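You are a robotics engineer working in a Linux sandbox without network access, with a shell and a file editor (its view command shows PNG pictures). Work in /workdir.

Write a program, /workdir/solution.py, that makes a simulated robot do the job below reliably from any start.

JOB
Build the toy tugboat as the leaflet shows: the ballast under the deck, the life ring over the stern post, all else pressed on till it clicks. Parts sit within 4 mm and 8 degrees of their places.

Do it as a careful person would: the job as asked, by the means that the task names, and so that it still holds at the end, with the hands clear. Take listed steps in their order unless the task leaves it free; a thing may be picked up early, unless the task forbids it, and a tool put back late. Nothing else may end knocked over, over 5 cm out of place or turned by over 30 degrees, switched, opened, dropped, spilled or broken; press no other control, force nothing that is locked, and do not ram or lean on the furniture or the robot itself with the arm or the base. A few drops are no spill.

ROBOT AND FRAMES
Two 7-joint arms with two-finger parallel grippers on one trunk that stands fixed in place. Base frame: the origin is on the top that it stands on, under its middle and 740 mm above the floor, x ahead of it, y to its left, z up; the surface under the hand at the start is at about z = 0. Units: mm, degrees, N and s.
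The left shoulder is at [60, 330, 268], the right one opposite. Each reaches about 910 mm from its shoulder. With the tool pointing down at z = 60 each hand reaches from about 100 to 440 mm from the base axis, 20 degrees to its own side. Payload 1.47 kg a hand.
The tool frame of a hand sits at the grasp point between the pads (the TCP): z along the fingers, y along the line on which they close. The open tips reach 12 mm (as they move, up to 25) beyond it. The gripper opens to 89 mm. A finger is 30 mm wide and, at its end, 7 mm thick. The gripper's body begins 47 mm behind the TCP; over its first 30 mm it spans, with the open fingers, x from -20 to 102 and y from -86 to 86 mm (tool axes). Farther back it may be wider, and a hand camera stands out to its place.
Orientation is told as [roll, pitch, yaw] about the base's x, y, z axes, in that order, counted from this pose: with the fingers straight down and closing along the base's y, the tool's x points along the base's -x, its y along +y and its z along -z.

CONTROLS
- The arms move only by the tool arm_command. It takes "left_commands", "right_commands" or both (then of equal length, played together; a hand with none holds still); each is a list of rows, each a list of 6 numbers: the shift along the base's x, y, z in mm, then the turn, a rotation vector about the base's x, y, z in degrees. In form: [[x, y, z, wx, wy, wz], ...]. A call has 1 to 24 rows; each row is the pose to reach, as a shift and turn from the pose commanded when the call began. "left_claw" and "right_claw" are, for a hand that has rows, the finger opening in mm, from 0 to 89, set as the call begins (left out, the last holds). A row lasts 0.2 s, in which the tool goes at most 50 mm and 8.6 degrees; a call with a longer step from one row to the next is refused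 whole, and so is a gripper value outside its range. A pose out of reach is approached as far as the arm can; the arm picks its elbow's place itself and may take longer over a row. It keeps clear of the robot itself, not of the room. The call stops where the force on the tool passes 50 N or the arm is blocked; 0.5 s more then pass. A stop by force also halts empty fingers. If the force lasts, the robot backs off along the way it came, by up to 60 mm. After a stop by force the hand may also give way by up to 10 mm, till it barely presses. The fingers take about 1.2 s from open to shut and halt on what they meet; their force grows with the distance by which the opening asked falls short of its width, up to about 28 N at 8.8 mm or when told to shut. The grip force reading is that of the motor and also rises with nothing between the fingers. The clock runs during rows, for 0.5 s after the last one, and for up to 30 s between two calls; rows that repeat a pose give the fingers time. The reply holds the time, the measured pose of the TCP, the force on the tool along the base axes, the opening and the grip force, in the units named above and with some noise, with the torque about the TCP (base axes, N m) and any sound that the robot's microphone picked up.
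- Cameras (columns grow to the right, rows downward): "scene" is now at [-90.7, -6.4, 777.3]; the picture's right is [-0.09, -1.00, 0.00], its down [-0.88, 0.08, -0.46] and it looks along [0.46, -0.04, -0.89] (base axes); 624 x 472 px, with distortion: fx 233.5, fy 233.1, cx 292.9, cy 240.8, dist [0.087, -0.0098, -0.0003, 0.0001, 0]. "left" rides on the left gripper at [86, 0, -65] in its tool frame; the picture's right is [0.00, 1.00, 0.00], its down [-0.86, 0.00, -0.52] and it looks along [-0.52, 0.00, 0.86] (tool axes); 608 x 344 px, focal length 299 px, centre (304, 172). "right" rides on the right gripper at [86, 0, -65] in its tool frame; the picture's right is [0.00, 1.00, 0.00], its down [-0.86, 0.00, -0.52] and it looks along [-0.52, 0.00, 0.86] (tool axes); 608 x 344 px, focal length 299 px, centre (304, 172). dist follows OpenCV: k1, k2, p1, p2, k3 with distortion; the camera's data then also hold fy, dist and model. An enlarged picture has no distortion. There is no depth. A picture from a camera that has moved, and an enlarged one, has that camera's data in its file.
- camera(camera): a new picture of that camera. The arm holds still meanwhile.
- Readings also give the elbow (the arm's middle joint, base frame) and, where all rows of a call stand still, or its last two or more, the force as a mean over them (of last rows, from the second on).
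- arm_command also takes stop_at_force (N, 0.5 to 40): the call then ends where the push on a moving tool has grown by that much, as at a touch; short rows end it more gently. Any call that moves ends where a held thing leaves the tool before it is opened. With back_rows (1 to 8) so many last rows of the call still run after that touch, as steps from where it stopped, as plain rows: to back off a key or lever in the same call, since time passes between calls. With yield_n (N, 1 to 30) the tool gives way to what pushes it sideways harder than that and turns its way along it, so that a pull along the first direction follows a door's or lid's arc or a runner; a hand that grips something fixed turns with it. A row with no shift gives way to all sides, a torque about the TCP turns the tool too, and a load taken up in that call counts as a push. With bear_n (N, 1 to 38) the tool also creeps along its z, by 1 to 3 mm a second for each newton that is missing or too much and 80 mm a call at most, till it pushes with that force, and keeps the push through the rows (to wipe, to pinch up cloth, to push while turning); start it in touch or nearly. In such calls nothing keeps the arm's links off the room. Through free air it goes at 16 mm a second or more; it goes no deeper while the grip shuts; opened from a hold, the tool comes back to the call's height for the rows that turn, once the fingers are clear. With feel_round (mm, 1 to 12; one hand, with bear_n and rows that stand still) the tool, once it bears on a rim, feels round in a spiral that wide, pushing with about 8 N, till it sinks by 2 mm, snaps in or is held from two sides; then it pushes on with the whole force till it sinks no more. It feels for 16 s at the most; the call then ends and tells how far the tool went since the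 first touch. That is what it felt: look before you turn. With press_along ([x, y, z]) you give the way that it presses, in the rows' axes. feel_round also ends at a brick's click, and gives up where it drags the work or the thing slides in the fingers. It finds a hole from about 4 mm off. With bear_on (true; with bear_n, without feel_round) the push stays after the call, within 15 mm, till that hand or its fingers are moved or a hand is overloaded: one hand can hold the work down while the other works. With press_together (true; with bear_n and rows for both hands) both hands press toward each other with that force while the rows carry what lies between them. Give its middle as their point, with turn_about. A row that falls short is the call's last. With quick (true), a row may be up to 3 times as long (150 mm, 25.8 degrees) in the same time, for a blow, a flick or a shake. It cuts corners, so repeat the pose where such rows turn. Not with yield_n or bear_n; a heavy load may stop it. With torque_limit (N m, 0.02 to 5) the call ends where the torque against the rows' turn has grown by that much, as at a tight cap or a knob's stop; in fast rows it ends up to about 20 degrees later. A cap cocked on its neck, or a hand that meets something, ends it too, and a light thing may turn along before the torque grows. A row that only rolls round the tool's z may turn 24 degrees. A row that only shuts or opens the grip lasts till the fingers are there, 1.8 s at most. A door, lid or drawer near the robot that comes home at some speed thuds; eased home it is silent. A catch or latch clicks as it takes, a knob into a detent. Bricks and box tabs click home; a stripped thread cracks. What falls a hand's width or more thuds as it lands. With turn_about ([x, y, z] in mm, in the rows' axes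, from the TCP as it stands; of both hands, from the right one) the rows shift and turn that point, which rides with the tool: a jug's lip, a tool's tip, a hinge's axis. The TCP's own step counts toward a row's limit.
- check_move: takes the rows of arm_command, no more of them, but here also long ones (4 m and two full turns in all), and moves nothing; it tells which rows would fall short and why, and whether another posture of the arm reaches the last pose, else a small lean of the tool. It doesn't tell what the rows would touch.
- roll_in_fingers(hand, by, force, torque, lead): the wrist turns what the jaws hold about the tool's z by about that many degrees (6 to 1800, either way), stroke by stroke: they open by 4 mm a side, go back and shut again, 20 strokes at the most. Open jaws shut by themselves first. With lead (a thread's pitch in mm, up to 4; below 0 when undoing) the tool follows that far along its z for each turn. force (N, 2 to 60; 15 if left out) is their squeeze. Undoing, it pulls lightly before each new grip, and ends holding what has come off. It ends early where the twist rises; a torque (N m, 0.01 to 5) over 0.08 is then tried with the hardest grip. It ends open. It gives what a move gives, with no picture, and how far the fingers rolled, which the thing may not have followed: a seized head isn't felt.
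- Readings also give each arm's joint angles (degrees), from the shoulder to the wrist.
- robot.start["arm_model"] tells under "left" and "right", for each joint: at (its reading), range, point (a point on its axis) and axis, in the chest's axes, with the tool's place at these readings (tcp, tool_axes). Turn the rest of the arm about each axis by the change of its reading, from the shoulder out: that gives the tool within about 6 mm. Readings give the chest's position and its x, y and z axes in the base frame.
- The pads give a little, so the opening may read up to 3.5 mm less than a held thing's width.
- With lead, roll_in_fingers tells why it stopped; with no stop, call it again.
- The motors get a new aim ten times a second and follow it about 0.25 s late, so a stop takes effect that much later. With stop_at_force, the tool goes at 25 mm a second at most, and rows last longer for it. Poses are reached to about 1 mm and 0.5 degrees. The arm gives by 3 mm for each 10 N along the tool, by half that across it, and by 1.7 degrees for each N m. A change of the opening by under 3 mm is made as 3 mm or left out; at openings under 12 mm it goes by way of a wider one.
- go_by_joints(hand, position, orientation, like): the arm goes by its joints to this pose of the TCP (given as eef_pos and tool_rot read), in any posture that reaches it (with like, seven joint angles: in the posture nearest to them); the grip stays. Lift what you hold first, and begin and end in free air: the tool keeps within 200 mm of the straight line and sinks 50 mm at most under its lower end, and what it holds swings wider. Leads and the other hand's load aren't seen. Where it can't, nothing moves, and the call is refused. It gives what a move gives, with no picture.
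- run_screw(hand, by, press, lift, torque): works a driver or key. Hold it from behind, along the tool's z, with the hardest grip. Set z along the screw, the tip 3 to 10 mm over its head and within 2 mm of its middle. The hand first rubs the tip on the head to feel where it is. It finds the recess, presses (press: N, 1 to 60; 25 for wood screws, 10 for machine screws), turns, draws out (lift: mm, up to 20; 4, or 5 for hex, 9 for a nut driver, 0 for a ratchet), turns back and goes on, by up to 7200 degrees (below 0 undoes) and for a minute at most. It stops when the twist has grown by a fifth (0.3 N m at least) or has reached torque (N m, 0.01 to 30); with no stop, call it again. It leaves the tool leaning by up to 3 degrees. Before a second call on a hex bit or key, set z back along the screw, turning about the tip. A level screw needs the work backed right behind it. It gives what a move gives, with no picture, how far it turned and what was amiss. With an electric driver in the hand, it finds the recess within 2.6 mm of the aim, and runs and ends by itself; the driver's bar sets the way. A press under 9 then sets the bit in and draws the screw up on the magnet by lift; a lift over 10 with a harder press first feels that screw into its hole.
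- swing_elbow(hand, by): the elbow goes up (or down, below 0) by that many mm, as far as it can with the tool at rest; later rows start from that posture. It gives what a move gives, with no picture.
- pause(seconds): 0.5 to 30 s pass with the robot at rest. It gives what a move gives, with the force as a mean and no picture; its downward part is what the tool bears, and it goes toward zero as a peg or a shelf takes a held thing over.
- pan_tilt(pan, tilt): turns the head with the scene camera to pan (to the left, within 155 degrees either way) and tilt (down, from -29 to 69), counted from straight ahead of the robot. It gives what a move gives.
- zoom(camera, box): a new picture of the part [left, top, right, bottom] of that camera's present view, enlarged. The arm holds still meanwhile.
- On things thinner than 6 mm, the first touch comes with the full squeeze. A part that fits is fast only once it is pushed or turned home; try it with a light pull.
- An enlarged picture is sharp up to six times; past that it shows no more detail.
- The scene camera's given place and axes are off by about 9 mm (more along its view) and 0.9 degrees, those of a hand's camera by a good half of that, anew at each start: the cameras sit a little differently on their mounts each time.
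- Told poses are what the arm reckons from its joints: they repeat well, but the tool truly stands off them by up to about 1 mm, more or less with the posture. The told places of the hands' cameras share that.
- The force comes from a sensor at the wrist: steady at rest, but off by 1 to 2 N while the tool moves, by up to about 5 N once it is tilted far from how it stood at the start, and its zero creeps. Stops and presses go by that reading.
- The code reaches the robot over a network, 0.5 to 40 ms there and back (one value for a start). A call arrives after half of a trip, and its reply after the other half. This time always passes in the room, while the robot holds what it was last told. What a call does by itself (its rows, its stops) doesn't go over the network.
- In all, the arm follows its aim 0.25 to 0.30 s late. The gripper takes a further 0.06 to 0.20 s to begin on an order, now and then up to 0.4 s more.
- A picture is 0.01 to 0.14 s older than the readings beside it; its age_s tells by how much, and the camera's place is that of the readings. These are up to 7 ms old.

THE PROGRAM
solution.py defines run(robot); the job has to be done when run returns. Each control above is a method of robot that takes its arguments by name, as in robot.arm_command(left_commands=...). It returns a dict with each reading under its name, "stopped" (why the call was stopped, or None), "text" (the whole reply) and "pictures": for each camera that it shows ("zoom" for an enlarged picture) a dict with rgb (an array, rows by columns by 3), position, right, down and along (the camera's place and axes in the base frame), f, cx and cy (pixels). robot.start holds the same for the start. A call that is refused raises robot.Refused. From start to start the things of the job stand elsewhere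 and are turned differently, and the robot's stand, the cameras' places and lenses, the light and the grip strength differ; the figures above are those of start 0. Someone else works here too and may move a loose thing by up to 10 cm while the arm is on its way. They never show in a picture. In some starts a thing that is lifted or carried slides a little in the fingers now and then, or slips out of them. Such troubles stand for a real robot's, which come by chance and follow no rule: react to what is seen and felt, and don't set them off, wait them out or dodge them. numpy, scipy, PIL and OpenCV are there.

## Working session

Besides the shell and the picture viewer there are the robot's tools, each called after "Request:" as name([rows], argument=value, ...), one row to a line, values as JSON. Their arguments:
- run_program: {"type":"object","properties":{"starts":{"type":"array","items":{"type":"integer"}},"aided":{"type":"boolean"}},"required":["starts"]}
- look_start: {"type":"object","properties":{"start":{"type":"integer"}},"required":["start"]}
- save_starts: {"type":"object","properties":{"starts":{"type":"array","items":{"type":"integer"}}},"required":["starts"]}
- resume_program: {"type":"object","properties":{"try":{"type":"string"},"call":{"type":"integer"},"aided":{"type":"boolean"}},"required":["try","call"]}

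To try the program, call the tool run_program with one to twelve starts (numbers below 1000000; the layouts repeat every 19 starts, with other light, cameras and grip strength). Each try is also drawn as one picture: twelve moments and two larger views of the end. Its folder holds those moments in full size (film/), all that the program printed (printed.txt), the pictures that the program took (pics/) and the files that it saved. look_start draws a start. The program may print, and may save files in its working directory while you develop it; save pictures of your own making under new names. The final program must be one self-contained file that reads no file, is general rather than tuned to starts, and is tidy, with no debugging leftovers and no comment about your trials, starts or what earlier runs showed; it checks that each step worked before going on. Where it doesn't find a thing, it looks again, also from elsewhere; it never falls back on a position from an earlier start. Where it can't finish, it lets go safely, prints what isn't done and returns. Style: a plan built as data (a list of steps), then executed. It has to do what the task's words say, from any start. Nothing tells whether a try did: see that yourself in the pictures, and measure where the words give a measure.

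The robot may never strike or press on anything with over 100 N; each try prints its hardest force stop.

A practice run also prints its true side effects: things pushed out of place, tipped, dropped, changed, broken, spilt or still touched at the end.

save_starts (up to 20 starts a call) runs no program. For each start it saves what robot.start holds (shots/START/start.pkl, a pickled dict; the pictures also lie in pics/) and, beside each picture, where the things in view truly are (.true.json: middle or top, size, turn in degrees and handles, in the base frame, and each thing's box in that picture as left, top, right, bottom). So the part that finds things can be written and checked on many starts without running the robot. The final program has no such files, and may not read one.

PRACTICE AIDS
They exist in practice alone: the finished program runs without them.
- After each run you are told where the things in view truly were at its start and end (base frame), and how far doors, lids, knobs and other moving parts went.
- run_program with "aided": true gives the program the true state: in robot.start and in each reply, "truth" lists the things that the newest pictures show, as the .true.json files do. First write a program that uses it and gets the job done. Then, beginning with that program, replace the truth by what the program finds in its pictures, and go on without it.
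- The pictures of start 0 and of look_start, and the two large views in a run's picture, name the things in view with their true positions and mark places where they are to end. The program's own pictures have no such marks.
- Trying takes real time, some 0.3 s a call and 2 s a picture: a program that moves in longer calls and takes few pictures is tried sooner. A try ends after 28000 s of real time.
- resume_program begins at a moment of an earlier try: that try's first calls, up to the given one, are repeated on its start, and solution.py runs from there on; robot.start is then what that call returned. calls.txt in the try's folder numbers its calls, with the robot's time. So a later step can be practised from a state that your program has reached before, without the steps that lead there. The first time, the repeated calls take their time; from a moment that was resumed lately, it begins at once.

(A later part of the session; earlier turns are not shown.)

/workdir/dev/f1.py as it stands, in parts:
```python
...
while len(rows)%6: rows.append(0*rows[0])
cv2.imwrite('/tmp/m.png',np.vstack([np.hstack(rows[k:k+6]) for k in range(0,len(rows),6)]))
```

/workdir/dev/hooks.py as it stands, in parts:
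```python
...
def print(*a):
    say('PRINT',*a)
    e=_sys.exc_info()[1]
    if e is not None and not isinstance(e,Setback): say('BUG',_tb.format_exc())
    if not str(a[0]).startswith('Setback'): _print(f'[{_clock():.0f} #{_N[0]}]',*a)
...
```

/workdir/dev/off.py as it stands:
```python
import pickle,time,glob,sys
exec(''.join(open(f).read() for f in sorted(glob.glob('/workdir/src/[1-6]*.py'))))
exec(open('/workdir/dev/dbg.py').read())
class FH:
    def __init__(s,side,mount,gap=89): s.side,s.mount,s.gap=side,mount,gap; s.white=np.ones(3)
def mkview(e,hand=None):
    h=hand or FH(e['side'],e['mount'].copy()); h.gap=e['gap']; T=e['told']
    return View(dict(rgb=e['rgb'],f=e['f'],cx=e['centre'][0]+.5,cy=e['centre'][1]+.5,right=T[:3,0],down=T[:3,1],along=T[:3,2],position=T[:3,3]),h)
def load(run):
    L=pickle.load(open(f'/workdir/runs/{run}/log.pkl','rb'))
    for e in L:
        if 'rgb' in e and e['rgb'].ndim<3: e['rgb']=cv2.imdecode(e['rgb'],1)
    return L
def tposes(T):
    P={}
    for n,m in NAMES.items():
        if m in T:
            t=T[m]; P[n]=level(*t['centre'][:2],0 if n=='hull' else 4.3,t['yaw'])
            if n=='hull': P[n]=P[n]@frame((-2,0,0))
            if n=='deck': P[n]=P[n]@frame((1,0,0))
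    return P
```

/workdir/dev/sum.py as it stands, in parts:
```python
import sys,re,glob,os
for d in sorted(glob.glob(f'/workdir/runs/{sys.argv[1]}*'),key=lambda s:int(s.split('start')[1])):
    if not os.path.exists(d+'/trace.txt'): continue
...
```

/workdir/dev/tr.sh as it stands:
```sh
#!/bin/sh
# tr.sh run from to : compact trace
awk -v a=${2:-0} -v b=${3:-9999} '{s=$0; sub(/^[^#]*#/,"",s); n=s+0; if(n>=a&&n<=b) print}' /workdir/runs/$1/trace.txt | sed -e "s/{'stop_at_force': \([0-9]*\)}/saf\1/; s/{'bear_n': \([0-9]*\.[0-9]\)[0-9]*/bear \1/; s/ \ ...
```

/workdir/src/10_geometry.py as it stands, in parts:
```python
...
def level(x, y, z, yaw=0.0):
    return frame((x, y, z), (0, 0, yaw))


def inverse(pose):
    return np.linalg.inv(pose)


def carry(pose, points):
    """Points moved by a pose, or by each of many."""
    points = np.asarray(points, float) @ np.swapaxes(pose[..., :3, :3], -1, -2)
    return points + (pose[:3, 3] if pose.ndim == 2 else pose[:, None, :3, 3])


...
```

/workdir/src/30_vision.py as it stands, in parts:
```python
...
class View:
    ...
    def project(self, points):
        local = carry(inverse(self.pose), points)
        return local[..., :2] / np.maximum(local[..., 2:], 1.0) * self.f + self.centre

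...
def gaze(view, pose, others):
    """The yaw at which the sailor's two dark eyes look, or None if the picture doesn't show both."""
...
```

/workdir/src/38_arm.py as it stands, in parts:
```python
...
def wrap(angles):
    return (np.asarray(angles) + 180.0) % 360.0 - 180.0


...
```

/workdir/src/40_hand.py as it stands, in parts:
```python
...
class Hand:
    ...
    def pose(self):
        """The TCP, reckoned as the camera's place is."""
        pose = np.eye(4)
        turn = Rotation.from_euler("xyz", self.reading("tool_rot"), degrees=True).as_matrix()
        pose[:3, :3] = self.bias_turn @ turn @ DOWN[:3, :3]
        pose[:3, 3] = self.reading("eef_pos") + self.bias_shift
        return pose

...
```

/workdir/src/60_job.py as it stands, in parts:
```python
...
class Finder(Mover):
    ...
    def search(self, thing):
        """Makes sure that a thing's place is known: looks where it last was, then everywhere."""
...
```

Request:
run_program(starts=[38,39,40,41,42,43,44,45,52,54,55,56], aided=true)

```text
start 38: the program ran to its end; ended at 227 s after 207 calls; force stops 0; side effects: none; picture: runs/018_start38/film.png
truly, at the start (base frame, mm): tugboat hull middle [209.0, -58.0, 33.0], turned -85.0 degrees; tugboat cabin middle [281.0, -298.0, 20.0], turned -92.0 degrees; wheelhouse middle [278.0, -372.0, 19.0], turned -92.0 degrees; wheelhouse roof middle [276.0, -444.0, 13.0], turned -92.0 degrees; roof lamp middle [194.0, -439.0, 15.0], turned -92.0 degrees; tugboat funnel middle [199.0, -295.0, 29.0], turned -92.0 degrees; funnel top middle [196.0, -367.0, 11.0], turned -92.0 degrees; toy sailor middle [211.0, 128.0, 22.0], turned -83.0 degrees; tugboat leaflet middle [482.0, -39.0, 133.0], turned -98.0 degrees; deck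 tray middle [244.0, 205.0, 6.0], turned -83.0 degrees
truly, at the end (base frame, mm): tugboat hull middle [210.0, -58.0, 33.0], turned -86.0 degrees; ballast block middle [210.0, -57.0, 25.0], turned -86.0 degrees; life ring middle [203.0, 188.0, 9.0], turned -83.0 degrees; tugboat deck middle [281.0, 210.0, 15.0], turned -83.0 degrees; tugboat cabin middle [281.0, -298.0, 20.0], turned -92.0 degrees; wheelhouse middle [278.0, -372.0, 19.0], turned -92.0 degrees; wheelhouse roof middle [276.0, -444.0, 13.0], turned -92.0 degrees; roof lamp middle [194.0, -439.0, 15.0], turned -92.0 degrees; tugboat funnel middle [199.0, -295.0, 29.0], turned -92.0 degrees; funnel top middle [196.0, -367.0, 11.0], turned -92.0 degrees; toy sailor middle [211.0, 128.0, 22.0], turned -83.0 degrees; yellow t-shirt middle [309.0, 450.0, 42.0], its own corners (two of the hem, then the upper outer ends) [[309.0, 523.0, 5.0], [323.0, 450.0, 5.0], [215.0, 396.0, 5.0], [394.0, 499.0, 5.0]], the middle of its top edge [300.0, 370.0, 11.0], 19% lying open
[227 #207] Gave up at the step 'mount'. Not on the boat: deck, funnel, cabin, sailor, life ring, funnel top, wheelhouse, roof, lamp.

start 39: the program ran to its end; ended at 3 s after 39 calls; force stops 0; side effects: none; picture: runs/018_start39/film.png
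truly, at the start (base frame, mm): tugboat hull middle [384.0, 196.0, 33.0], turned -94.0 degrees; ballast block middle [626.0, 474.0, 13.0], turned -135.0 degrees; life ring middle [572.0, 420.0, 9.0], turned -135.0 degrees; tugboat deck middle [637.0, 372.0, 15.0], turned -135.0 degrees; tugboat cabin middle [283.0, 4.0, 20.0], turned -137.0 degrees; wheelhouse middle [229.0, -46.0, 19.0], turned -137.0 degrees; wheelhouse roof middle [176.0, -95.0, 13.0], turned -137.0 degrees; roof lamp middle [121.0, -34.0, 15.0], turned -137.0 degrees; tugboat funnel middle [227.0, 64.0, 29.0], turned -137.0 degrees; funnel top middle [174.0, 15.0, 11.0], turned -137.0 degrees; toy sailor middle [529.0, 377.0, 22.0], turned -135.0 degrees; tugboat leaflet middle [593.0, 62.0, 133.0], turned -134.0 degrees; deck tray middle [610.0, 398.0, 6.0], turned -135.0 degrees; cabin tray middle [203.0, -16.0, 6.0], turned -137.0 degrees
truly, at the end (base frame, mm): tugboat hull middle [384.0, 196.0, 33.0], turned -94.0 degrees; ballast block middle [626.0, 474.0, 13.0], turned -135.0 degrees; life ring middle [572.0, 420.0, 9.0], turned -135.0 degrees; tugboat deck middle [637.0, 372.0, 15.0], turned -135.0 degrees; tugboat cabin middle [283.0, 4.0, 20.0], turned -137.0 degrees; wheelhouse middle [229.0, -46.0, 19.0], turned -137.0 degrees; wheelhouse roof middle [176.0, -95.0, 13.0], turned -137.0 degrees; roof lamp middle [121.0, -34.0, 15.0], turned -137.0 degrees; tugboat funnel middle [227.0, 64.0, 29.0], turned -137.0 degrees; funnel top middle [174.0, 15.0, 11.0], turned -137.0 degrees; toy sailor middle [529.0, 377.0, 22.0], turned -135.0 degrees; tugboat leaflet middle [593.0, 62.0, 133.0], turned -134.0 degrees; deck tray middle [610.0, 398.0, 6.0], turned -135.0 degrees;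 cabin tray middle [203.0, -16.0, 6.0], turned -137.0 degrees
[0 #39] Gave up at the step 'clear'. Not on the boat: ballast, deck, funnel, cabin, sailor, life ring, funnel top, wheelhouse, roof, lamp.

start 40: the program ran to its end; ended at 550 s after 405 calls; force stops 0; side effects: none; picture: runs/018_start40/film.png
truly, at the start (base frame, mm): tugboat hull middle [194.0, -60.0, 33.0], turned 8.0 degrees; ballast block middle [205.0, 312.0, 13.0], turned -92.0 degrees; life ring middle [203.0, 235.0, 9.0], turned -92.0 degrees; tugboat deck middle [283.0, 245.0, 15.0], turned -92.0 degrees; tugboat cabin middle [283.0, -198.0, 20.0], turned -97.0 degrees; wheelhouse middle [274.0, -271.0, 19.0], turned -97.0 degrees; wheelhouse roof middle [266.0, -343.0, 13.0], turned -97.0 degrees; tugboat funnel middle [201.0, -188.0, 29.0], turned -97.0 degrees; toy sailor middle [201.0, 175.0, 22.0], turned -92.0 degrees; tugboat leaflet middle [496.0, 70.0, 133.0], turned -92.0 degrees; cabin tray middle [235.0, -264.0, 6.0], turned -97.0 degrees; deck tray middle [245.0, 246.0, 6.0], turned -92.0 degrees
truly, at the end (base frame, mm): tugboat hull middle [196.0, -64.0, 33.0], turned 8.0 degrees; life ring middle [131.0, -73.0, 50.0], turned -69.0 degrees; tugboat deck middle [193.0, -65.0, 47.0], turned 8.0 degrees; tugboat cabin middle [206.0, -63.0, 61.0], turned -172.0 degrees; wheelhouse middle [206.0, -63.0, 86.0], turned -172.0 degrees; wheelhouse roof middle [206.0, -63.0, 104.0], turned -172.0 degrees; roof lamp middle [206.0, -63.0, 117.0], turned -29.0 degrees; tugboat funnel middle [163.0, -69.0, 70.0], turned -103.0 degrees; funnel top middle [163.0, -69.0, 94.0], turned -73.0 degrees; toy sailor middle [252.0, -56.0, 63.0], turned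 5.0 degrees; yellow t-shirt middle [309.0, 550.0, 42.0], its own corners (two of the hem, then the upper outer ends) [[309.0, 623.0, 5.0], [323.0, 550.0, 5.0], [215.0, 496.0, 5.0], [394.0, 599.0, 5.0]], the middle of its top edge [300.0, 470.0, 11.0], 19% lying open; small washing basket middle [310.0, 550.0, 43.0], turned -180.0 degrees
[542 #401] Not seen on its seat: wheelhouse
[550 #405] The tugboat is built.

start 41: the program ran to its end; ended at 539 s after 417 calls; force stops 0; side effects: none; picture: runs/018_start41/film.png
truly, at the start (base frame, mm): tugboat hull middle [229.0, -81.0, 33.0], turned 96.0 degrees; ballast block middle [211.0, 270.0, 13.0], turned -91.0 degrees; life ring middle [209.0, 193.0, 9.0], turned -91.0 degrees; tugboat deck middle [289.0, 204.0, 15.0], turned -91.0 degrees; tugboat cabin middle [294.0, -306.0, 20.0], turned -93.0 degrees; wheelhouse middle [289.0, -380.0, 19.0], turned -93.0 degrees; wheelhouse roof middle [285.0, -452.0, 13.0], turned -93.0 degrees; roof lamp middle [203.0, -445.0, 15.0], turned -93.0 degrees; tugboat funnel middle [212.0, -301.0, 29.0], turned -93.0 degrees; funnel top middle [207.0, -373.0, 11.0], turned -93.0 degrees; toy sailor middle [208.0, 133.0, 22.0], turned -91.0 degrees; tugboat leaflet middle [494.0, -56.0, 133.0], turned -90.0 degrees; cabin tray middle [249.0, -375.0, 6.0], turned -93.0 degrees; deck tray middle [251.0, 204.0, 6.0], turned -91.0 degrees
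truly, at the end (base frame, mm): tugboat hull middle [231.0, -79.0, 33.0], turned 96.0 degrees; life ring middle [238.0, -144.0, 50.0], turned -97.0 degrees; tugboat deck middle [231.0, -82.0, 47.0], turned 96.0 degrees; tugboat cabin middle [230.0, -69.0, 61.0], turned -83.0 degrees; wheelhouse middle [230.0, -69.0, 86.0], turned -83.0 degrees; wheelhouse roof middle [230.0, -69.0, 104.0], turned -83.0 degrees; roof lamp middle [230.0, -69.0, 116.0], turned 2.0 degrees; tugboat funnel middle [234.0, -113.0, 70.0], turned -57.0 degrees; funnel top middle [234.0, -113.0, 94.0], turned -24.0 degrees; toy sailor middle [225.0, -23.0, 63.0], turned 103.0 degrees; yellow t-shirt middle [309.0, 449.0, 42.0], its own corners (two of the hem, then the upper outer ends) [[309.0, 523.0, 5.0], [323.0, 450.0, 5.0], [216.0, 396.0, 5.0], [394.0, 499.0, 5.0]], the middle of its top edge [300.0, 370.0, 11.0], 19% lying open
[531 #414] Not seen on its seat: wheelhouse
[539 #417] The tugboat is built.

start 42: the program ran to its end; ended at 524 s after 398 calls; force stops 0; side effects: none; picture: runs/018_start42/film.png
truly, at the start (base frame, mm): tugboat hull middle [196.0, -100.0, 33.0], turned -83.0 degrees; ballast block middle [194.0, 268.0, 13.0], turned -84.0 degrees; life ring middle [202.0, 192.0, 9.0], turned -84.0 degrees; tugboat deck middle [280.0, 212.0, 15.0], turned -84.0 degrees; tugboat cabin middle [268.0, -277.0, 20.0], turned -84.0 degrees; wheelhouse middle [275.0, -350.0, 19.0], turned -84.0 degrees; wheelhouse roof middle [282.0, -422.0, 13.0], turned -84.0 degrees; roof lamp middle [201.0, -428.0, 15.0], turned -84.0 degrees; tugboat funnel middle [186.0, -285.0, 29.0], turned -84.0 degrees; funnel top middle [193.0, -356.0, 11.0],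 turned -84.0 degrees; toy sailor middle [208.0, 132.0, 22.0], turned -84.0 degrees; tugboat leaflet middle [484.0, -76.0, 133.0], turned -93.0 degrees; deck tray middle [243.0, 208.0, 6.0], turned -84.0 degrees; cabin tray middle [235.0, -352.0, 6.0], turned -84.0 degrees
truly, at the end (base frame, mm): tugboat hull middle [199.0, -97.0, 33.0], turned -83.0 degrees; life ring middle [191.0, -33.0, 50.0], turned -120.0 degrees; tugboat deck middle [198.0, -94.0, 47.0], turned -83.0 degrees; tugboat cabin middle [200.0, -107.0, 61.0], turned -83.0 degrees; wheelhouse middle [200.0, -107.0, 86.0], turned -83.0 degrees; wheelhouse roof middle [200.0, -107.0, 104.0], turned -83.0 degrees; roof lamp middle [200.0, -107.0, 117.0], turned -2.0 degrees; tugboat funnel middle [195.0, -63.0, 70.0], turned -32.0 degrees; funnel top middle [195.0, -63.0, 94.0], turned 30.0 degrees; toy sailor middle [206.0, -153.0, 63.0], turned -85.0 degrees; yellow t-shirt middle [309.0, 450.0, 42.0], its own corners (two of the hem, then the upper outer ends) [[309.0, 523.0, 5.0], [323.0, 450.0, 5.0], [215.0, 396.0, 5.0], [394.0, 499.0, 5.0]], the middle of its top edge [300.0, 370.0, 11.0], 19% lying open
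[516 #394] Not seen on its seat: wheelhouse
[524 #398] The tugboat is built.

start 43: the program ran to its end; ended at 547 s after 420 calls; force stops 0; side effects: none; picture: runs/018_start43/film.png
truly, at the start (base frame, mm): tugboat hull middle [305.0, 139.0, 33.0], turned 116.0 degrees; ballast block middle [601.0, 454.0, 13.0], turned -131.0 degrees; life ring middle [551.0, 396.0, 9.0], turned -131.0 degrees; tugboat deck middle [620.0, 353.0, 15.0], turned -131.0 degrees; tugboat cabin middle [263.0, -6.0, 20.0], turned -135.0 degrees; wheelhouse middle [211.0, -58.0, 19.0], turned -135.0 degrees; wheelhouse roof middle [160.0, -109.0, 13.0], turned -135.0 degrees; roof lamp middle [103.0, -50.0, 15.0], turned -135.0 degrees; tugboat funnel middle [205.0, 52.0, 29.0], turned -135.0 degrees; funnel top middle [154.0, 1.0, 11.0], turned -135.0 degrees; toy sailor middle [511.0, 351.0, 22.0], turned -131.0 degrees; tugboat leaflet middle [608.0, 79.0, 133.0], turned -131.0 degrees; deck tray middle [590.0, 377.0, 6.0], turned -131.0 degrees; cabin tray middle [184.0, -28.0, 6.0], turned -135.0 degrees
truly, at the end (base frame, mm): tugboat hull middle [311.0, 135.0, 33.0], turned 116.0 degrees; life ring middle [340.0, 77.0, 50.0], turned -180.0 degrees; tugboat deck middle [312.0, 133.0, 47.0], turned 116.0 degrees; tugboat cabin middle [306.0, 144.0, 61.0], turned -64.0 degrees; wheelhouse middle [306.0, 144.0, 86.0], turned -64.0 degrees; wheelhouse roof middle [306.0, 144.0, 104.0], turned -64.0 degrees; roof lamp middle [306.0, 144.0, 116.0], turned -123.0 degrees; tugboat funnel middle [326.0, 105.0, 70.0], turned -110.0 degrees; funnel top middle [326.0, 105.0, 94.0], turned -118.0 degrees; toy sailor middle [286.0, 186.0, 63.0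], turned 117.0 degrees
[543 #418] Not seen on its seat: wheelhouse
[547 #420] The tugboat is built.

start 44: the program ran to its end; ended at 548 s after 420 calls; force stops 0; side effects: none; picture: runs/018_start44/film.png
truly, at the start (base frame, mm): tugboat hull middle [231.0, -72.0, 33.0], turned 122.0 degrees; ballast block middle [206.0, 275.0, 13.0], turned -88.0 degrees; life ring middle [209.0, 198.0, 9.0], turned -88.0 degrees; tugboat deck middle [288.0, 214.0, 15.0], turned -88.0 degrees; tugboat cabin middle [285.0, -293.0, 20.0], turned -96.0 degrees; wheelhouse middle [277.0, -367.0, 19.0], turned -96.0 degrees; wheelhouse roof middle [270.0, -438.0, 13.0], turned -96.0 degrees; roof lamp middle [189.0, -428.0, 15.0], turned -96.0 degrees; tugboat funnel middle [203.0, -285.0, 29.0], turned -96.0 degrees; funnel top middle [196.0, -357.0, 11.0], turned -96.0 degrees; toy sailor middle [211.0, 138.0, 22.0], turned -88.0 degrees; tugboat leaflet middle [503.0, -145.0, 133.0], turned -93.0 degrees
truly, at the end (base frame, mm): tugboat hull middle [230.0, -70.0, 33.0], turned 123.0 degrees; life ring middle [265.0, -125.0, 50.0], turned -37.0 degrees; tugboat deck middle [231.0, -73.0, 47.0], turned 123.0 degrees; tugboat cabin middle [224.0, -62.0, 61.0], turned -57.0 degrees; wheelhouse middle [224.0, -62.0, 86.0], turned -57.0 degrees; wheelhouse roof middle [224.0, -62.0, 104.0], turned -57.0 degrees; roof lamp middle [224.0, -62.0, 116.0], turned 14.0 degrees; tugboat funnel middle [248.0, -99.0, 70.0], turned -63.0 degrees; funnel top middle [248.0, -99.0, 94.0], turned 13.0 degrees; toy sailor middle [199.0, -23.0, 63.0], turned 121.0 degrees; yellow t-shirt middle [309.0, 450.0, 42.0], its own corners (two of the hem, then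 the upper outer ends) [[309.0, 523.0, 5.0], [323.0, 450.0, 5.0], [215.0, 396.0, 5.0], [394.0, 499.0, 5.0]], the middle of its top edge [300.0, 370.0, 11.0], 19% lying open
[540 #417] Not seen on its seat: wheelhouse
[548 #420] The tugboat is built.

start 45: the program ran to its end; ended at 529 s after 435 calls; force stops 0; side effects: none; picture: runs/018_start45/film.png
truly, at the start (base frame, mm): tugboat hull middle [267.0, -94.0, 33.0], turned -173.0 degrees; ballast block middle [259.0, 285.0, 13.0], turned -98.0 degrees; life ring middle [249.0, 209.0, 9.0], turned -98.0 degrees; tugboat deck middle [330.0, 210.0, 15.0], turned -98.0 degrees; tugboat cabin middle [331.0, -268.0, 20.0], turned -89.0 degrees; wheelhouse middle [332.0, -342.0, 19.0], turned -89.0 degrees; wheelhouse roof middle [333.0, -414.0, 13.0], turned -89.0 degrees; roof lamp middle [251.0, -412.0, 15.0], turned -89.0 degrees; tugboat funnel middle [249.0, -268.0, 29.0], turned -89.0 degrees; funnel top middle [250.0, -340.0, 11.0], turned -89.0 degrees; toy sailor middle [240.0, 149.0, 22.0], turned -98.0 degrees; tugboat leaflet middle [532.0, -163.0, 133.0], turned -90.0 degrees; cabin tray middle [292.0, -340.0, 6.0], turned -89.0 degrees; deck tray middle [292.0, 215.0, 6.0], turned -98.0 degrees
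truly, at the end (base frame, mm): tugboat hull middle [269.0, -96.0, 33.0], turned -173.0 degrees; life ring middle [335.0, -88.0, 50.0], turned -85.0 degrees; tugboat deck middle [272.0, -96.0, 47.0], turned -173.0 degrees; tugboat cabin middle [259.0, -98.0, 61.0], turned -173.0 degrees; wheelhouse middle [259.0, -98.0, 86.0], turned -174.0 degrees; wheelhouse roof middle [259.0, -98.0, 104.0], turned -173.0 degrees; roof lamp middle [259.0, -98.0, 117.0], turned -8.0 degrees; tugboat funnel middle [303.0, -93.0, 70.0], turned -68.0 degrees; funnel top middle [303.0, -93.0, 94.0], turned -52.0 degrees; toy sailor middle [213.0, -103.0, 63.0], turned -167.0 degrees; yellow t-shirt middle [359.0, 499.0, 42.0], its own corners (two of the hem, then the upper outer ends) [[359.0, 573.0, 5.0], [373.0, 500.0, 5.0], [266.0, 446.0, 5.0], [444.0, 549.0, 5.0]], the middle of its top edge [350.0, 420.0, 11.0], 19% lying open; small washing basket middle [360.0, 500.0, 43.0], turned 180.0 degrees
[521 #432] Not seen on its seat: wheelhouse
[529 #435] The tugboat is built.

start 52: the program ran to its end; ended at 566 s after 428 calls; force stops 0; side effects: none; picture: runs/018_start52/film.png
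truly, at the start (base frame, mm): tugboat hull middle [183.0, -85.0, 33.0], turned -168.0 degrees; ballast block middle [208.0, 277.0, 13.0], turned -91.0 degrees; life ring middle [206.0, 200.0, 9.0], turned -91.0 degrees; tugboat deck middle [286.0, 211.0, 15.0], turned -91.0 degrees; tugboat cabin middle [256.0, -260.0, 20.0], turned -83.0 degrees; wheelhouse middle [265.0, -334.0, 19.0], turned -83.0 degrees; wheelhouse roof middle [274.0, -405.0, 13.0], turned -83.0 degrees; roof lamp middle [193.0, -414.0, 15.0], turned -83.0 degrees; tugboat funnel middle [174.0, -271.0, 29.0], turned -83.0 degrees; funnel top middle [184.0, -342.0, 11.0], turned -83.0 degrees; toy sailor middle [205.0, 140.0, 22.0], turned -91.0 degrees; tugboat leaflet middle [504.0, -67.0, 133.0], turned -91.0 degrees; deck tray middle [248.0, 211.0, 6.0], turned -91.0 degrees; cabin tray middle [225.0, -337.0, 6.0], turned -83.0 degrees
truly, at the end (base frame, mm): tugboat hull middle [189.0, -90.0, 33.0], turned -170.0 degrees; life ring middle [254.0, -79.0, 50.0], turned -141.0 degrees; tugboat deck middle [192.0, -90.0, 47.0], turned -170.0 degrees; tugboat cabin middle [179.0, -92.0, 61.0], turned -170.0 degrees; wheelhouse middle [179.0, -92.0, 86.0], turned -170.0 degrees; wheelhouse roof middle [179.0, -92.0, 104.0], turned -170.0 degrees; roof lamp middle [179.0, -92.0, 118.0], turned 15.0 degrees; tugboat funnel middle [223.0, -85.0, 70.0], turned -58.0 degrees; funnel top middle [223.0, -85.0, 94.0], turned -27.0 degrees; toy sailor middle [134.0, -100.0, 63.0], turned -167.0 degrees; yellow t-shirt middle [309.0, 450.0, 42.0], its own corners (two of the hem, then the upper outer ends) [[309.0, 523.0, 5.0], [323.0, 450.0, 5.0], [215.0, 396.0, 5.0], [394.0, 499.0, 5.0]],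 the middle of its top edge [300.0, 370.0, 11.0], 19% lying open
[558 #424] Not seen on its seat: wheelhouse
[566 #428] The tugboat is built.

start 54: the program ran to its end; ended at 0 s after 0 calls; force stops 0; side effects: none; picture: runs/018_start54/film.png
truly, at the start (base frame, mm): tugboat hull middle [192.0, 73.0, 33.0], turned -109.0 degrees; ballast block middle [214.0, 417.0, 13.0], turned -100.0 degrees; life ring middle [200.0, 342.0, 9.0], turned -100.0 degrees; tugboat deck middle [281.0, 340.0, 15.0], turned -100.0 degrees; tugboat cabin middle [293.0, -109.0, 20.0], turned -93.0 degrees; wheelhouse middle [289.0, -183.0, 19.0], turned -93.0 degrees; wheelhouse roof middle [285.0, -255.0, 13.0], turned -93.0 degrees; roof lamp middle [204.0, -249.0, 15.0], turned -93.0 degrees; tugboat funnel middle [211.0, -105.0, 29.0], turned -93.0 degrees; funnel top middle [207.0, -177.0, 11.0], turned -93.0 degrees; toy sailor middle [190.0, 282.0, 22.0], turned -100.0 degrees; tugboat leaflet middle [505.0, 90.0, 133.0], turned -90.0 degrees; deck tray middle [244.0, 346.0, 6.0], turned -100.0 degrees; cabin tray middle [249.0, -179.0, 6.0], turned -93.0 degrees; yellow t-shirt middle [309.0, 649.0, 42.0], its own corners (two of the hem, then the upper outer ends) [[309.0, 723.0, 5.0], [323.0, 650.0, 5.0], [216.0, 596.0, 5.0], [394.0, 699.0, 5.0]], the middle of its top edge [300.0, 570.0, 11.0], 19% lying open; small washing basket middle [310.0, 650.0, 43.0], turned 180.0 degrees
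truly, at the end (base frame, mm): tugboat hull middle [192.0, 73.0, 33.0], turned -109.0 degrees; ballast block middle [214.0, 417.0, 13.0], turned -100.0 degrees; life ring middle [200.0, 342.0, 9.0], turned -100.0 degrees; tugboat deck middle [281.0, 340.0, 15.0], turned -100.0 degrees; tugboat cabin middle [293.0, -109.0, 20.0], turned -93.0 degrees; wheelhouse middle [289.0, -183.0, 19.0], turned -93.0 degrees; wheelhouse roof middle [285.0, -255.0, 13.0], turned -93.0 degrees; roof lamp middle [204.0, -249.0, 15.0], turned -93.0 degrees; tugboat funnel middle [211.0, -105.0, 29.0], turned -93.0 degrees; funnel top middle [207.0, -177.0, 11.0], turned -93.0 degrees; toy sailor middle [190.0, 282.0, 22.0], turned -100.0 degrees; tugboat leaflet middle [505.0, 90.0, 133.0], turned -90.0 degrees; deck tray middle [244.0, 346.0, 6.0], turned -100.0 degrees; cabin tray middle [249.0, -179.0, 6.0], turned -93.0 degrees; yellow t-shirt middle [309.0, 649.0, 42.0], its own corners (two of the hem, then the upper outer ends) [[309.0, 723.0, 5.0], [323.0, 650.0, 5.0], [216.0, 596.0, 5.0], [394.0, 699.0, 5.0]], the middle of its top edge [300.0, 570.0, 11.0], 19% lying open; small washing basket middle [310.0, 650.0, 43.0], turned 180.0 degrees
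[0 #0] Gave up at the step 'clear'. Not on the boat: ballast, deck, funnel, cabin, sailor, life ring, funnel top, wheelhouse, roof, lamp.

start 55: the program ran to its end; ended at 253 s after 360 calls; force stops 0; side effects: none; picture: runs/018_start55/film.png
truly, at the start (base frame, mm): tugboat hull middle [202.0, 153.0, 33.0], turned -152.0 degrees; ballast block middle [202.0, 477.0, 13.0], turned -93.0 degrees; life ring middle [198.0, 400.0, 9.0], turned -93.0 degrees; tugboat deck middle [278.0, 409.0, 15.0], turned -93.0 degrees; tugboat cabin middle [265.0, -107.0, 20.0], turned -93.0 degrees; wheelhouse middle [261.0, -181.0, 19.0], turned -93.0 degrees; wheelhouse roof middle [258.0, -253.0, 13.0], turned -93.0 degrees; roof lamp middle [176.0, -247.0, 15.0], turned -93.0 degrees; tugboat funnel middle [183.0, -103.0, 29.0], turned -93.0 degrees; funnel top middle [180.0, -175.0, 11.0], turned -93.0 degrees; toy sailor middle [195.0, 340.0, 22.0], turned -93.0 degrees; yellow t-shirt middle [309.0, 649.0, 42.0], its own corners (two of the hem, then the upper outer ends) [[309.0, 723.0, 5.0], [323.0, 650.0, 5.0], [216.0, 596.0, 5.0], [394.0, 699.0, 5.0]], the middle of its top edge [300.0, 570.0, 11.0], 19% lying open; tugboat leaflet middle [495.0, 146.0, 133.0], turned -91.0 degrees; small washing basket middle [310.0, 650.0, 43.0], turned 180.0 degrees; deck tray middle [240.0, 410.0, 6.0], turned -93.0 degrees; cabin tray middle [222.0, -177.0, 6.0], turned -93.0 degrees
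truly, at the end (base frame, mm): tugboat hull middle [204.0, 152.0, 33.0], turned -152.0 degrees; tugboat deck middle [207.0, 154.0, 47.0], turned -152.0 degrees; tugboat cabin middle [196.0, 147.0, 61.0], turned -152.0 degrees; wheelhouse middle [261.0, -181.0, 19.0], turned -93.0 degrees; wheelhouse roof middle [258.0, -253.0, 13.0], turned -93.0 degrees; roof lamp middle [176.0, -247.0, 15.0], turned -93.0 degrees; tugboat funnel middle [234.0, 168.0, 70.0], turned -64.0 degrees; funnel top middle [180.0, -175.0, 11.0], turned -93.0 degrees; yellow t-shirt middle [309.0, 649.0, 42.0], its own corners (two of the hem, then the upper outer ends) [[309.0, 723.0, 5.0], [323.0, 650.0, 5.0], [216.0, 596.0, 5.0], [394.0, 699.0, 5.0]], the middle of its top edge [300.0, 570.0, 11.0], 19% lying open; small washing basket middle [310.0, 650.0, 43.0], turned 180.0 degrees
[253 #360] Gave up at the step 'mount'. Not on the boat: sailor, life ring, funnel top, wheelhouse, roof, lamp.

start 56: the program ran to its end; ended at 708 s after 522 calls; force stops 0; side effects: none; picture: runs/018_start56/film.png
truly, at the start (base frame, mm): tugboat hull middle [251.0, -114.0, 33.0], turned 0.0 degrees; ballast block middle [252.0, 272.0, 13.0], turned -92.0 degrees; life ring middle [249.0, 195.0, 9.0], turned -92.0 degrees; tugboat deck middle [330.0, 205.0, 15.0], turned -92.0 degrees; tugboat cabin middle [314.0, -267.0, 20.0], turned -85.0 degrees; wheelhouse middle [321.0, -341.0, 19.0], turned -85.0 degrees; wheelhouse roof middle [327.0, -412.0, 13.0], turned -85.0 degrees; roof lamp middle [245.0, -418.0, 15.0], turned -85.0 degrees; tugboat funnel middle [232.0, -274.0, 29.0], turned -85.0 degrees; funnel top middle [239.0, -346.0, 11.0], turned -85.0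 degrees; toy sailor middle [247.0, 135.0, 22.0], turned -92.0 degrees; tugboat leaflet middle [541.0, 12.0, 133.0], turned -88.0 degrees; cabin tray middle [281.0, -342.0, 6.0], turned -85.0 degrees; deck tray middle [292.0, 206.0, 6.0], turned -92.0 degrees
truly, at the end (base frame, mm): tugboat hull middle [256.0, -115.0, 33.0], turned 0.0 degrees; life ring middle [190.0, -114.0, 50.0], turned -153.0 degrees; tugboat deck middle [253.0, -115.0, 47.0], turned 0.0 degrees; tugboat cabin middle [266.0, -115.0, 61.0], turned 0.0 degrees; wheelhouse middle [266.0, -115.0, 86.0], turned 1.0 degrees; wheelhouse roof middle [266.0, -115.0, 104.0], turned 1.0 degrees; roof lamp middle [266.0, -115.0, 116.0], turned -11.0 degrees; tugboat funnel middle [222.0, -115.0, 70.0], turned -39.0 degrees; funnel top middle [222.0, -115.0, 94.0], turned -25.0 degrees; toy sailor middle [312.0, -115.0, 63.0], turned -1.0 degrees; yellow t-shirt middle [359.0, 500.0, 42.0], its own corners (two of the hem, then the upper outer ends) [[359.0, 573.0, 5.0], [373.0, 500.0, 5.0], [265.0, 446.0, 5.0], [444.0, 549.0, 5.0]], the middle of its top edge [350.0, 420.0, 11.0], 19% lying open; small washing basket middle [360.0, 500.0, 43.0], turned -180.0 degrees
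[699 #519] Not seen on its seat: wheelhouse
[708 #522] The tugboat is built.
```

```bash
cd /workdir; python3 dev/sum.py 018 | cut -c1-900
```

```text
018_start38 226.6s ball:L L<#94 deck needs another grasp.><#94 no hand can take deck where it lies.>L<#105 deck isn't where it was.>L<#116 deck isn't where it was.>L<#127 deck isn't where it was.>L<#138 deck isn't where it was.>L<#149 deck isn't where it was.>L<#160 deck isn't where it was.>L<#171 deck isn't where it was.>L<#182 deck isn't where it was.>L<#193 deck isn't where it was.>L<#204 deck isn't where it was.><#207 Gave up at step 'mount'. Not on boat: deck, funnel, cabin, s>
018_start39 0.0s  <#3 left hand has no free way.><#6 left hand has no free way.><#9 left hand has no free way.><#12 left hand has no free way.><#15 left hand has no free way.><#18 left hand has no free way.><#21 left hand has no free way.><#24 left hand has no free way.><#27 left hand has no free way.><#30 left hand has no free way.><#33 left hand has no free way.><#36 left hand has no free way.><#39 Gave up at step 'clear'. Not on boat: ballast, deck, funnel,>
018_start40 549.6s ball:L(-2) deck:L(-6)bbb! funn:Lbbb! cabi:L(-7)bbbTbb! sail:ggL(-2)~b! life:L ftop:Rb! whee:R~~b! roof:L(-2)~bbb! lamp:URb! <#401 Not seen on its seat: wheelhouse>
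018_start41 539.3s ball:L deck:Lbb! funn:R~bbb! cabi:R<#157 cabin needs another grasp.>R<#164 cabin needs another grasp.>Rb! sail:ggggR(-2)~b! life:R(-2) ftop:Rbb! whee:R(-2)~b! roof:RbbbTbb! lamp:Rb! <#414 Not seen on its seat: wheelhouse>
018_start42 523.6s ball:L deck:Lb! funn:Rbbb! cabi:L<#157 cabin needs another grasp.>Lbb! sail:gLb! life:L(-2) ftop:R~b! whee:RbbbTbbb! roof:R~bbb! lamp:R~b! <#394 Not seen on its seat: wheelhouse>
018_start43 547.4s ball:UL deck:LbbbTbb! funn:Lbb! cabi:L<#163 cabin needs another grasp.>L~bbb! sail:gggL(-3)~b! life:L ftop:L~bbbTbb! whee:L(-2)~bb! roof:Lbbb! lamp:Lbb! <#418 Not seen on its seat: wheelhouse>
018_start44 547.6s ball:L deck:Lbb! funn:Rbbb! cabi:RbbbTbb! sail:gggggR~b! life:R<#260 life ring needs another grasp.>R(2)(-2) ftop:R~bbb! whee:Rbbb! roof:Rbb! lamp:Rbbb!! <#417 Not seen on its seat: wheelhouse>
018_start45 529.0s ball:L(-2) deck:LbbbTbbb! funn:Rb! cabi:R<#165 cabin isn't where it was.>R(-5)bb! sail:gR~b! life:R ftop:R~bb! whee:R(-5)bbb! roof:Rb! lamp:R<#357 lamp needs another grasp.><#357 no hand can take lamp where it lies.>R<#368 lamp needs another grasp.><#368 no hand can take lamp where it lies.>R<#379 lamp needs another grasp.><#379 no hand can take lamp where it lies.>R<#390 lamp needs another grasp.><#390 no hand can take lamp where it lies.>Rb! <#432 Not seen on its seat: wheelhouse>
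018_start52 565.6s ball:L deck:Lbbb! funn:Rb! cabi:R<#155 cabin needs another grasp.>L(-2)b! sail:ggR~b! life:R ftop:R~b! whee:LbbbTbb! roof:UR~bbb! lamp:R~bbb! <#424 Not seen on its seat: wheelhouse>
018_start54 0.0s  <#0 left hand has no free way.><#0 left hand has no free way.><#0 left hand has no free way.><#0 left hand has no free way.><#0 left hand has no free way.><#0 left hand has no free way.><#0 left hand has no free way.><#0 left hand has no free way.><#0 left hand has no free way.><#0 left hand has no free way.><#0 left hand has no free way.><#0 left hand has no free way.><#0 Gave up at step 'clear'. Not on boat: ballast, deck, funnel,>
018_start55 253.2s ball:L deck:Lbbb! funn:Lbb! cabi:Rbbb! <#192 right hand can't get to where it has to.><#207 right hand can't get to where it has to.><#222 right hand can't get to where it has to.><#237 right hand can't get to where it has to.><#252 right hand can't get to where it has to.><#267 right hand can't get to where it has to.><#282 right hand can't get to where it has to.><#297 right hand can't get to where it has to.><#312 right hand can't get to where it has to.><#327 right hand can't get to where it has to.><#342 right hand can't get to where it has to.><#357 right hand can't get to where it has to.><#360 Gave up at step 'mount'. Not on boat: sailor, life ring, fun>
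018_start56 707.6s ball:R deck:L(-3)<#113 left hand fell short of its aim.>D(-5)L(-5)<#144 left hand fell short of its aim.>DR<#165 deck needs another grasp.><#165 no hand can take deck where it lies.>R<#182 deck needs another grasp.>R<#189 deck needs another grasp.>Rbb! funn:R~bb! cabi:R<#256 cabin needs another grasp.>R~b! sail:gggL~~b! life:R ftop:Rb! whee:Rbb! roof:R(-6)bbbTbbb! lamp:R<#476 lamp needs another grasp.><#476 no hand can take lamp where it lies.>Rbb! <#519 Not seen on its seat: wheelhouse>
```

```bash
cd /workdir && dev/tr.sh 018_start39 0 3; head -c 600 runs/018_start54/trace.txt; python3 - <<'E'
exec(open('/workdir/dev/off.py').read())
for n in range(19):
    st=pickle.load(open(f'shots/{n}/start.pkl','rb')); print(n,st['left_eef_pos'],st['left_tool_rot'],st['left_joint angles'],st['right_eef_pos'])
E
dev/tr.sh 018_start38 55 116 | grep -v " at "
```

```text
[0.0 #1] cannot left 10 left: row 5, 6, 7, 8, 9, 10 (row 5: the arm would meet the robot's body; short by 7.0 mm and 1.0 degrees; another posture of the arm reaches the las
[0.0 #2] cannot left 10 left: row 5, 6, 7, 8, 9, 10 (row 5: the arm would meet the robot's body; short by 28.0 mm and 7.0 degrees; another posture of the arm reaches the la
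[0.0 #3] cannot left 10 left: row 7, 8, 9, 10 (row 7: the arm would meet the robot's body; short by 9.0 mm and 3.0 degrees; another posture of the arm reaches the last pose
[0.0 #3] PRINT Setback: the left hand has no free way.
[   0.0 #0] PRINT Setback: the left hand has no free way.
[   0.0 #0] PRINT Setback: the left hand has no free way.
[   0.0 #0] PRINT Setback: the left hand has no free way.
[   0.0 #0] PRINT Setback: the left hand has no free way.
[   0.0 #0] PRINT Setback: the left hand has no free way.
[   0.0 #0] PRINT Setback: the left hand has no free way.
[   0.0 #0] PRINT Setback: the left hand has no free way.
[   0.0 #0] PRINT Setback: the left hand has no free way.
[   0.0 #0] PRINT Setback: the left hand has no free way.
[   0.0 #0] PRINT Setback: the left hand has no free way.
[   0.0 #0] PRINT Se0 [457.8, -65.1, 252.4] [0.0, 0.0, 0.0] [40.4, 16.9, 5.2, 91.4, -1.6, 71.7, -134.1] [75.6, -730.0, 321.1]
1 [422.7, 481.9, 319.3] [0.0, 0.0, 0.0] [-54.6, -19.1, 27.0, 119.0, 8.8, 78.3, 149.3] [462.5, -20.3, 294.7]
2 [462.1, 18.7, 280.4] [0.1, 0.0, 0.0] [23.0, 6.2, 15.6, 101.1, -1.8, 73.0, -141.0] [403.6, -344.1, 310.2]
3 [461.9, -33.1, 231.1] [0.0, -0.1, 0.1] [34.0, 13.7, 9.1, 99.5, -2.4, 66.9, -136.2] [69.3, -730.2, 360.7]
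4 [387.8, -56.4, 299.3] [-0.1, -0.1, 0.0] [39.1, 5.4, 11.1, 99.0, -1.1, 75.7, -129.5] [67.8, -730.7, 275.3]
5 [401.0, 398.0, 340.1] [0.1, 0.1, 0.0] [-38.2, -27.4, 20.7, 122.7, 9.3, 83.4, 159.2] [462.2, -27.8, 347.4]
6 [390.0, -35.0, 302.5] [0.0, 0.0, 0.0] [43.3, 2.5, 4.8, 101.8, -0.2, 75.8, -131.9] [81.8, -730.0, 306.0]
7 [463.3, 6.2, 278.8] [0.0, -0.2, 0.1] [25.8, 7.7, 14.0, 99.5, -2.0, 72.8, -139.7] [377.4, -386.4, 357.8]
8 [462.6, -18.9, 324.7] [0.0, 0.0, 0.0] [31.1, 11.0, 11.2, 87.8, -2.2, 81.4, -137.6] [437.5, -468.7, 279.6]
9 [462.1, -28.5, 317.6] [0.0, 0.0, 0.0] [26.1, 12.5, 18.0, 87.4, -3.9, 80.7, -135.6] [68.3, -730.0, 269.8]
10 [384.9, -68.9, 356.8] [0.3, 0.0, 0.0] [48.4, 7.9, 2.8, 86.2, -0.5, 86.1, -128.8] [68.5, -730.5, 350.1]
11 [383.0, 513.8, 337.5] [0.1, 0.0, 0.0] [-58.8, -23.1, 23.4, 119.5, 9.0, 81.9, 141.6] [461.3, 42.9, 343.8]
12 [384.6, 422.5, 332.9] [0.0, 0.0, -0.1] [-38.9, -29.2, 17.5, 125.6, 8.5, 82.5, 155.3] [545.2, 8.9, 261.8]
13 [447.6, 421.6, 304.8] [0.0, 0.1, 0.0] [-48.6, -18.5, 30.4, 120.2, 9.5, 76.1, 158.2] [462.8, -5.5, 316.0]
14 [389.6, -39.9, 280.8] [0.0, 0.0, 0.1] [43.8, 3.4, 4.6, 104.3, -0.3, 72.4, -131.4] [452.0, -456.7, 316.6]
15 [99.0, 728.8, 297.1] [0.0, 0.0, 0.0] [-83.0, -15.2, -1.2, 121.3, -0.3, 73.8, 95.9] [462.8, 3.2, 348.7]
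16 [392.3, 244.9, 321.4] [0.0, -0.1, 0.0] [81.7, -45.1, -45.9, 124.8, -30.7, 90.1, -134.5] [496.7, -64.2, 263.1]
17 [391.8, 351.7, 287.5] [0.0, 0.2, 0.2] [57.1, -44.4, -44.4, 131.9, -29.4, 84.1, -154.4] [388.7, -45.4, 310.3]
18 [462.1, 23.0, 351.3] [0.0, 0.0, -0.1] [27.7, 5.8, 10.4, 89.9, -1.1, 84.4, -142.0] [395.2, -462.2, 324.9]
[83.2 #61] calibrate left [209.85 -56.7 -0 -84.99 0] 0.87 [0.24 -4.99 9.75 0.33 -0.27 -0.61] ([209, -58, 33], -85, 0)
[83.2 #61] notice life ring[204 188 4 0 0.] roof[275 -444 4 90 0.] funnel[199 -295 4 0 0.] funnel top[196 -367 4 0 0.] sailor[210 128 4 0 0.] cabin[278 -298 4 90 0.] wheelhouse[277 -373 4 90 0.] lamp[193 -439 4
[83.2 #63] == ballast left [152 -26 43 41 28 0.] w 14 top 169.0
[90.3 #67] locate ballast [197.22 264.45 4.2 96.17 0] 0.88 ([194, 264, 13], -83, 0)
[100.8 #73] held ballast [198.56 264.46 100.75] [0.71, 0.73] gap 14.0
[104.1 #76] insert ballast [415 -69 55 69 28 0.] [40 9 18 125 23 63 45.]
[104.1 #77] slip ballast [0.17 3.33 -1.19 0.31 0.95 -1.84] 0.87
[104.1 #78] hull [211.06 -56.18 -85.09] [0.96] ([209, -58, 33], -85, 0)
[107.8 #81] slip ballast [0 -0 -0.08 -0 -0 -0.37] 0.88
[107.8 #81] hull [211.04 -56.33 -85.07] [0.98] ([209, -58, 33], -85, 0)
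[107.8 #81] offset ballast [0.1 -0.4 29.9]
[117.2 #84] left saf3 stop [215.8 -56.6 56] F [-0.4 0.2 0.6] gap 14.0
[117.2 #85] slip ballast [-0 0 0.22 0 0 0.3] 0.91
[117.2 #85] hull [212.4 -56.02 -85.1] [0.95] ([210, -58, 33], -86, 0)
[117.2 #85] offset ballast [-1.2 0.5 -0.1]
[120.1 #88] hull [211.45 -56.04 -85.55] [0.99] ([210, -58, 33], -86, 0)
[120.1 #88] seat ballast [0.78 1.01 -0 0 -0 179.3] 0.84 ([210, -57, 25], -86, 0)
[120.1 #88] MOUNTED ballast
[120.1 #90] == deck left [245 -27 27 -58 0 0.] w 54 top 106.0
[124.5 #94] locate deck [281.97 208.54 4.2 -82.98 0] 0.97 ([281, 210, 15], -83, 0)
[124.5 #94] not held deck [277.74 230.28 90.92] [0.42, 0.23] gap 64.0
[124.5 #94] PRINT Setback: the deck needs another grasp.
[124.5 #94] PRINT Setback: no hand can take the deck where it lies.
[129.9 #99] notice deck[277 209 4 -89 0.]
[129.9 #101] == deck left [242 -27 27 -62 -0 0.] w 54 top 262.0
[134.0 #105] locate deck [277.31 208.54 4.2 -87.69 0] 0.41 ([281, 210, 15], -83, 0)
[134.0 #105] not held deck [282.7 218.21 104.35] [0.39, 0.24] gap 64.0
[134.0 #105] PRINT Setback: the deck isn't where it was.
[138.8 #110] notice deck[277 209 4 -89 0.]
[138.8 #112] == deck left [243 -27 27 -62 -0 0.] w 54 top 262.0
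[143.1 #116] locate deck [277.54 208.46 4.2 -87.48 0] 0.44 ([281, 210, 15], -83, 0)
[143.1 #116] not held deck [282.06 223.52 104.26] [0.41, 0.21] gap 64.0
[143.1 #116] PRINT Setback: the deck isn't where it was.
```

```bash
cd /workdir && dev/tr.sh 018_start56 100 118 | cut -c1-250; grep -h "gaze" runs/018*/trace.txt | grep -v None | cut -c1-80; grep -h inspect runs/018_start4[01]/trace.txt | cut -c1-400; dev/tr.sh 018_start45 350 370| grep -v " at "
```

```text
[153.4 #105] held deck [328.25 205.33 -92.49] [0.97, 0.97] gap 54.0
[157.2 #108] at left [479 -68 111 68 0 0.] [175 -59 -92 119 -63 74 110.]
[157.2 #108] insert deck [479 -68 59 68 0 0.] [175 -59 -92 119 -63 74 110.]
[158.2 #110] slip deck [-0.15 -0.03 -2.68 -0 1.57 0.01] 0.98
[158.2 #111] hull [248 -113.79 -0.52] [1] ([251, -114, 33], 0, 0)
[162.3 #113] PRINT Setback: the left hand fell short of its aim.
[162.3 #114] cannot left 10 left: row 10 (row 10: joint 1 at its end (1 is at the shoulder); short by 44.0 mm and 0.0 degrees; another posture of the arm reaches the last pose)
[162.3 #115] cannot left 10 left: row 2, 3, 4, 5, 6, 7, 8, 10 (row 2: joint 1 at its end (1 is at the shoulder); short by 20.0 mm and 0.0 degrees; another posture of the arm re
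[162.3 #116] cannot left 10 left: row 10 (row 10: joint 1 at its end (1 is at the shoulder); short by 44.0 mm and 0.0 degrees; another posture of the arm reaches the last pose)
[165.6 #118] at left [292 -23 109 -69 -2 0.] [101 -90 -71 155 -73 97 -15.]
[165.6 #118] put down [328.62 204.47 4.2 -92.44 0]
[ 268.8 #203]   gaze -88.55479881630376 ([201.0, 175.0, 22.0], -92.0, 0)
[ 284.3 #220]   gaze -97.85995427905237 ([208.0, 133.0, 22.0], -91.0, 0)
[ 263.7 #192]   gaze -82.18737352984041 ([208.0, 132.0, 22.0], -84.0, 0)
[ 289.1 #218]   gaze -131.80465510658271 ([511.0, 351.0, 22.0], -131.0, 0)
[ 291.4 #223]   gaze -86.28996159124009 ([211.0, 138.0, 22.0], -88.0, 0)
[ 262.7 #205]   gaze -105.03303503368193 ([240.0, 149.0, 22.0], -98.0, 0)
[ 260.3 #204]   gaze -94.13283644556674 ([205.0, 140.0, 22.0], -91.0, 0)
[ 426.9 #307]   gaze -90.14657681250044 ([247.0, 135.0, 22.0], -92.0, 0)
[ 541.9 #401] inspect [('deck', 1.0, np.float64(0.2)), ('funnel', 0.93, np.float64(0.3)), ('cabin', 0.97, np.float64(0.3)), ('sailor', 0.98, np.float64(0.3)), ('life ring', 0.98, np.float64(0.3)), ('funnel top', 0.97, np.float64(0.3)), ('wheelhouse', 0.0, np.float64(0.3)), ('roof', 0.99, np.float64(0.4)), ('lamp', 0.96, np.float64(0.4)), ('wheelhouse', 0.0, np.float64(0.7)), ('wheelhouse', 0.0, np
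[ 530.8 #414] inspect [('deck', 0.79, np.float64(0.2)), ('funnel', 0.74, np.float64(1.0)), ('cabin', 0.94, np.float64(0.2)), ('sailor', 0.79, np.float64(0.3)), ('life ring', 0.57, np.float64(2.6)), ('funnel top', 0.95, np.float64(0.4)), ('wheelhouse', 0.0, np.float64(0.3)), ('roof', 0.99, np.float64(0.4)), ('lamp', 0.95, np.float64(0.3)), ('life ring', 0.85, np.float64(0.8)), ('wheelhouse', 0.0, n
[442.1 #351] MOUNTED roof
[442.1 #353] == lamp right [209 -24 34 -6 7 0.] w 16 top 169.0
[446.0 #357] locate lamp [252.95 -413.39 24.2 -0.3 180] 0.91 ([251, -412, 15], -89, 0)
[446.0 #357] not held lamp [252.26 -423.06 106.42] [0.55, 0.48] gap 25.7
[446.0 #357] PRINT Setback: the lamp needs another grasp.
[446.0 #357] PRINT Setback: no hand can take the lamp where it lies.
[451.2 #362] notice lamp[251 -413 4 0 0.]
[451.2 #364] == lamp right [209 -23 34 -7 7 0.] w 16 top 262.0
[454.7 #368] locate lamp [253.59 -413.57 24.2 -2.06 180] 0.91 ([251, -412, 15], -89, 0)
[454.7 #368] not held lamp [253.19 -423.33 105.71] [0.59, 0.59] gap 25.7
[454.7 #368] PRINT Setback: the lamp needs another grasp.
[454.7 #368] PRINT Setback: no hand can take the lamp where it lies.
```

```bash
cd /workdir && cat > dev/f2.py <<'E'
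exec(open('/workdir/dev/off.py').read())
import os,re
rows=[]
for run in sorted(glob.glob(f'/workdir/runs/{sys.argv[1]}*')):
    T=open(run+'/trace.txt').read(); run=os.path.basename(run)
    if 'gaze' not in T: continue
    yaw=float(re.search(r'gaze .*\], (-?\d+),',T).group(1))
    for e in load(run):
        if e['tag']=='gaze':
            v=mkview(e); p=level(*e['things'][0][1][:3,3],yaw)
            eye=carry(inverse(p),v.pose[:3,3]); az=round(np.degrees(np.arctan2(eye[1],eye[0]))); el=round(np.degrees(np.arctan2(eye[2]-29,np.hypot(*eye[:2]))))
            if abs(az)>75: continue
            g=gaze(v,p,[]); 
            a,z=np.meshgrid(np.radians(np.arange(-60,60,.5)),np.arange(33,24,-.1))
            P=carry(p,np.c_[7.2*np.cos(a.ravel()),7.2*np.sin(a.ravel()),z.ravel()])
            im=cv2.remap(v.rgb,v.project(P).reshape(*a.shape,2).astype(np.float32),None,cv2.INTER_CUBIC)[:,:,::-1].copy()
            cv2.line(im,(120,60),(120,90),(0,255,0)); cv2.line(im,(0,40),(10,40),(0,255,0))
            cv2.putText(im,f'{run[-2:]} az{az} el{el} {g if g is None else round(wrap(g-yaw))}',(2,12),0,.45,(0,0,255))
            rows.append(im)
while len(rows)%5: rows.append(0*rows[0])
cv2.imwrite('/tmp/m.png',np.vstack([np.hstack(rows[k:k+5]) for k in range(0,len(rows),5)]))
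E
python3 dev/f2.py 018
```

```text
Traceback (most recent call last):
  File "/workdir/dev/f2.py", line 7, in <module>
    yaw=float(re.search(r'gaze .*\], (-?\d+),',T).group(1))
              ^^^^^^^^^^^^^^^^^^^^^^^^^^^^^^^^^^^^^^^^^
AttributeError: 'NoneType' object has no attribute 'group'
```

View /tmp/m.png

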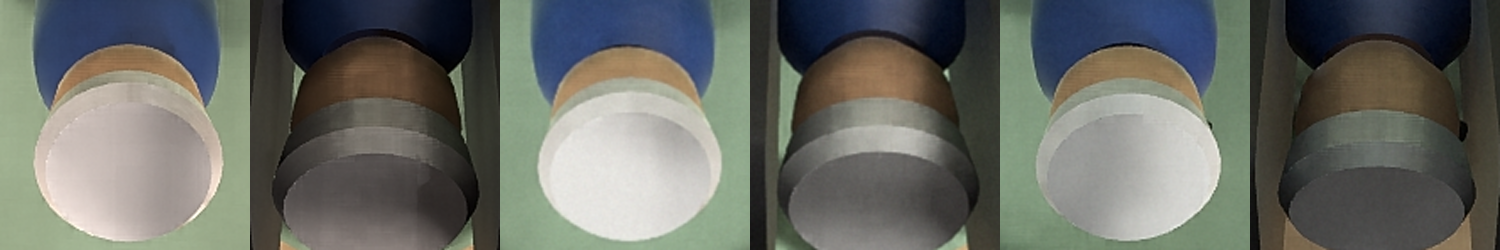

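```bash
cd /workdir && sed -i 's/(-?\\d+),/(-?[\\d.]+),/' dev/f2.py && python3 dev/f2.py 018
```

```text
(no output)
```

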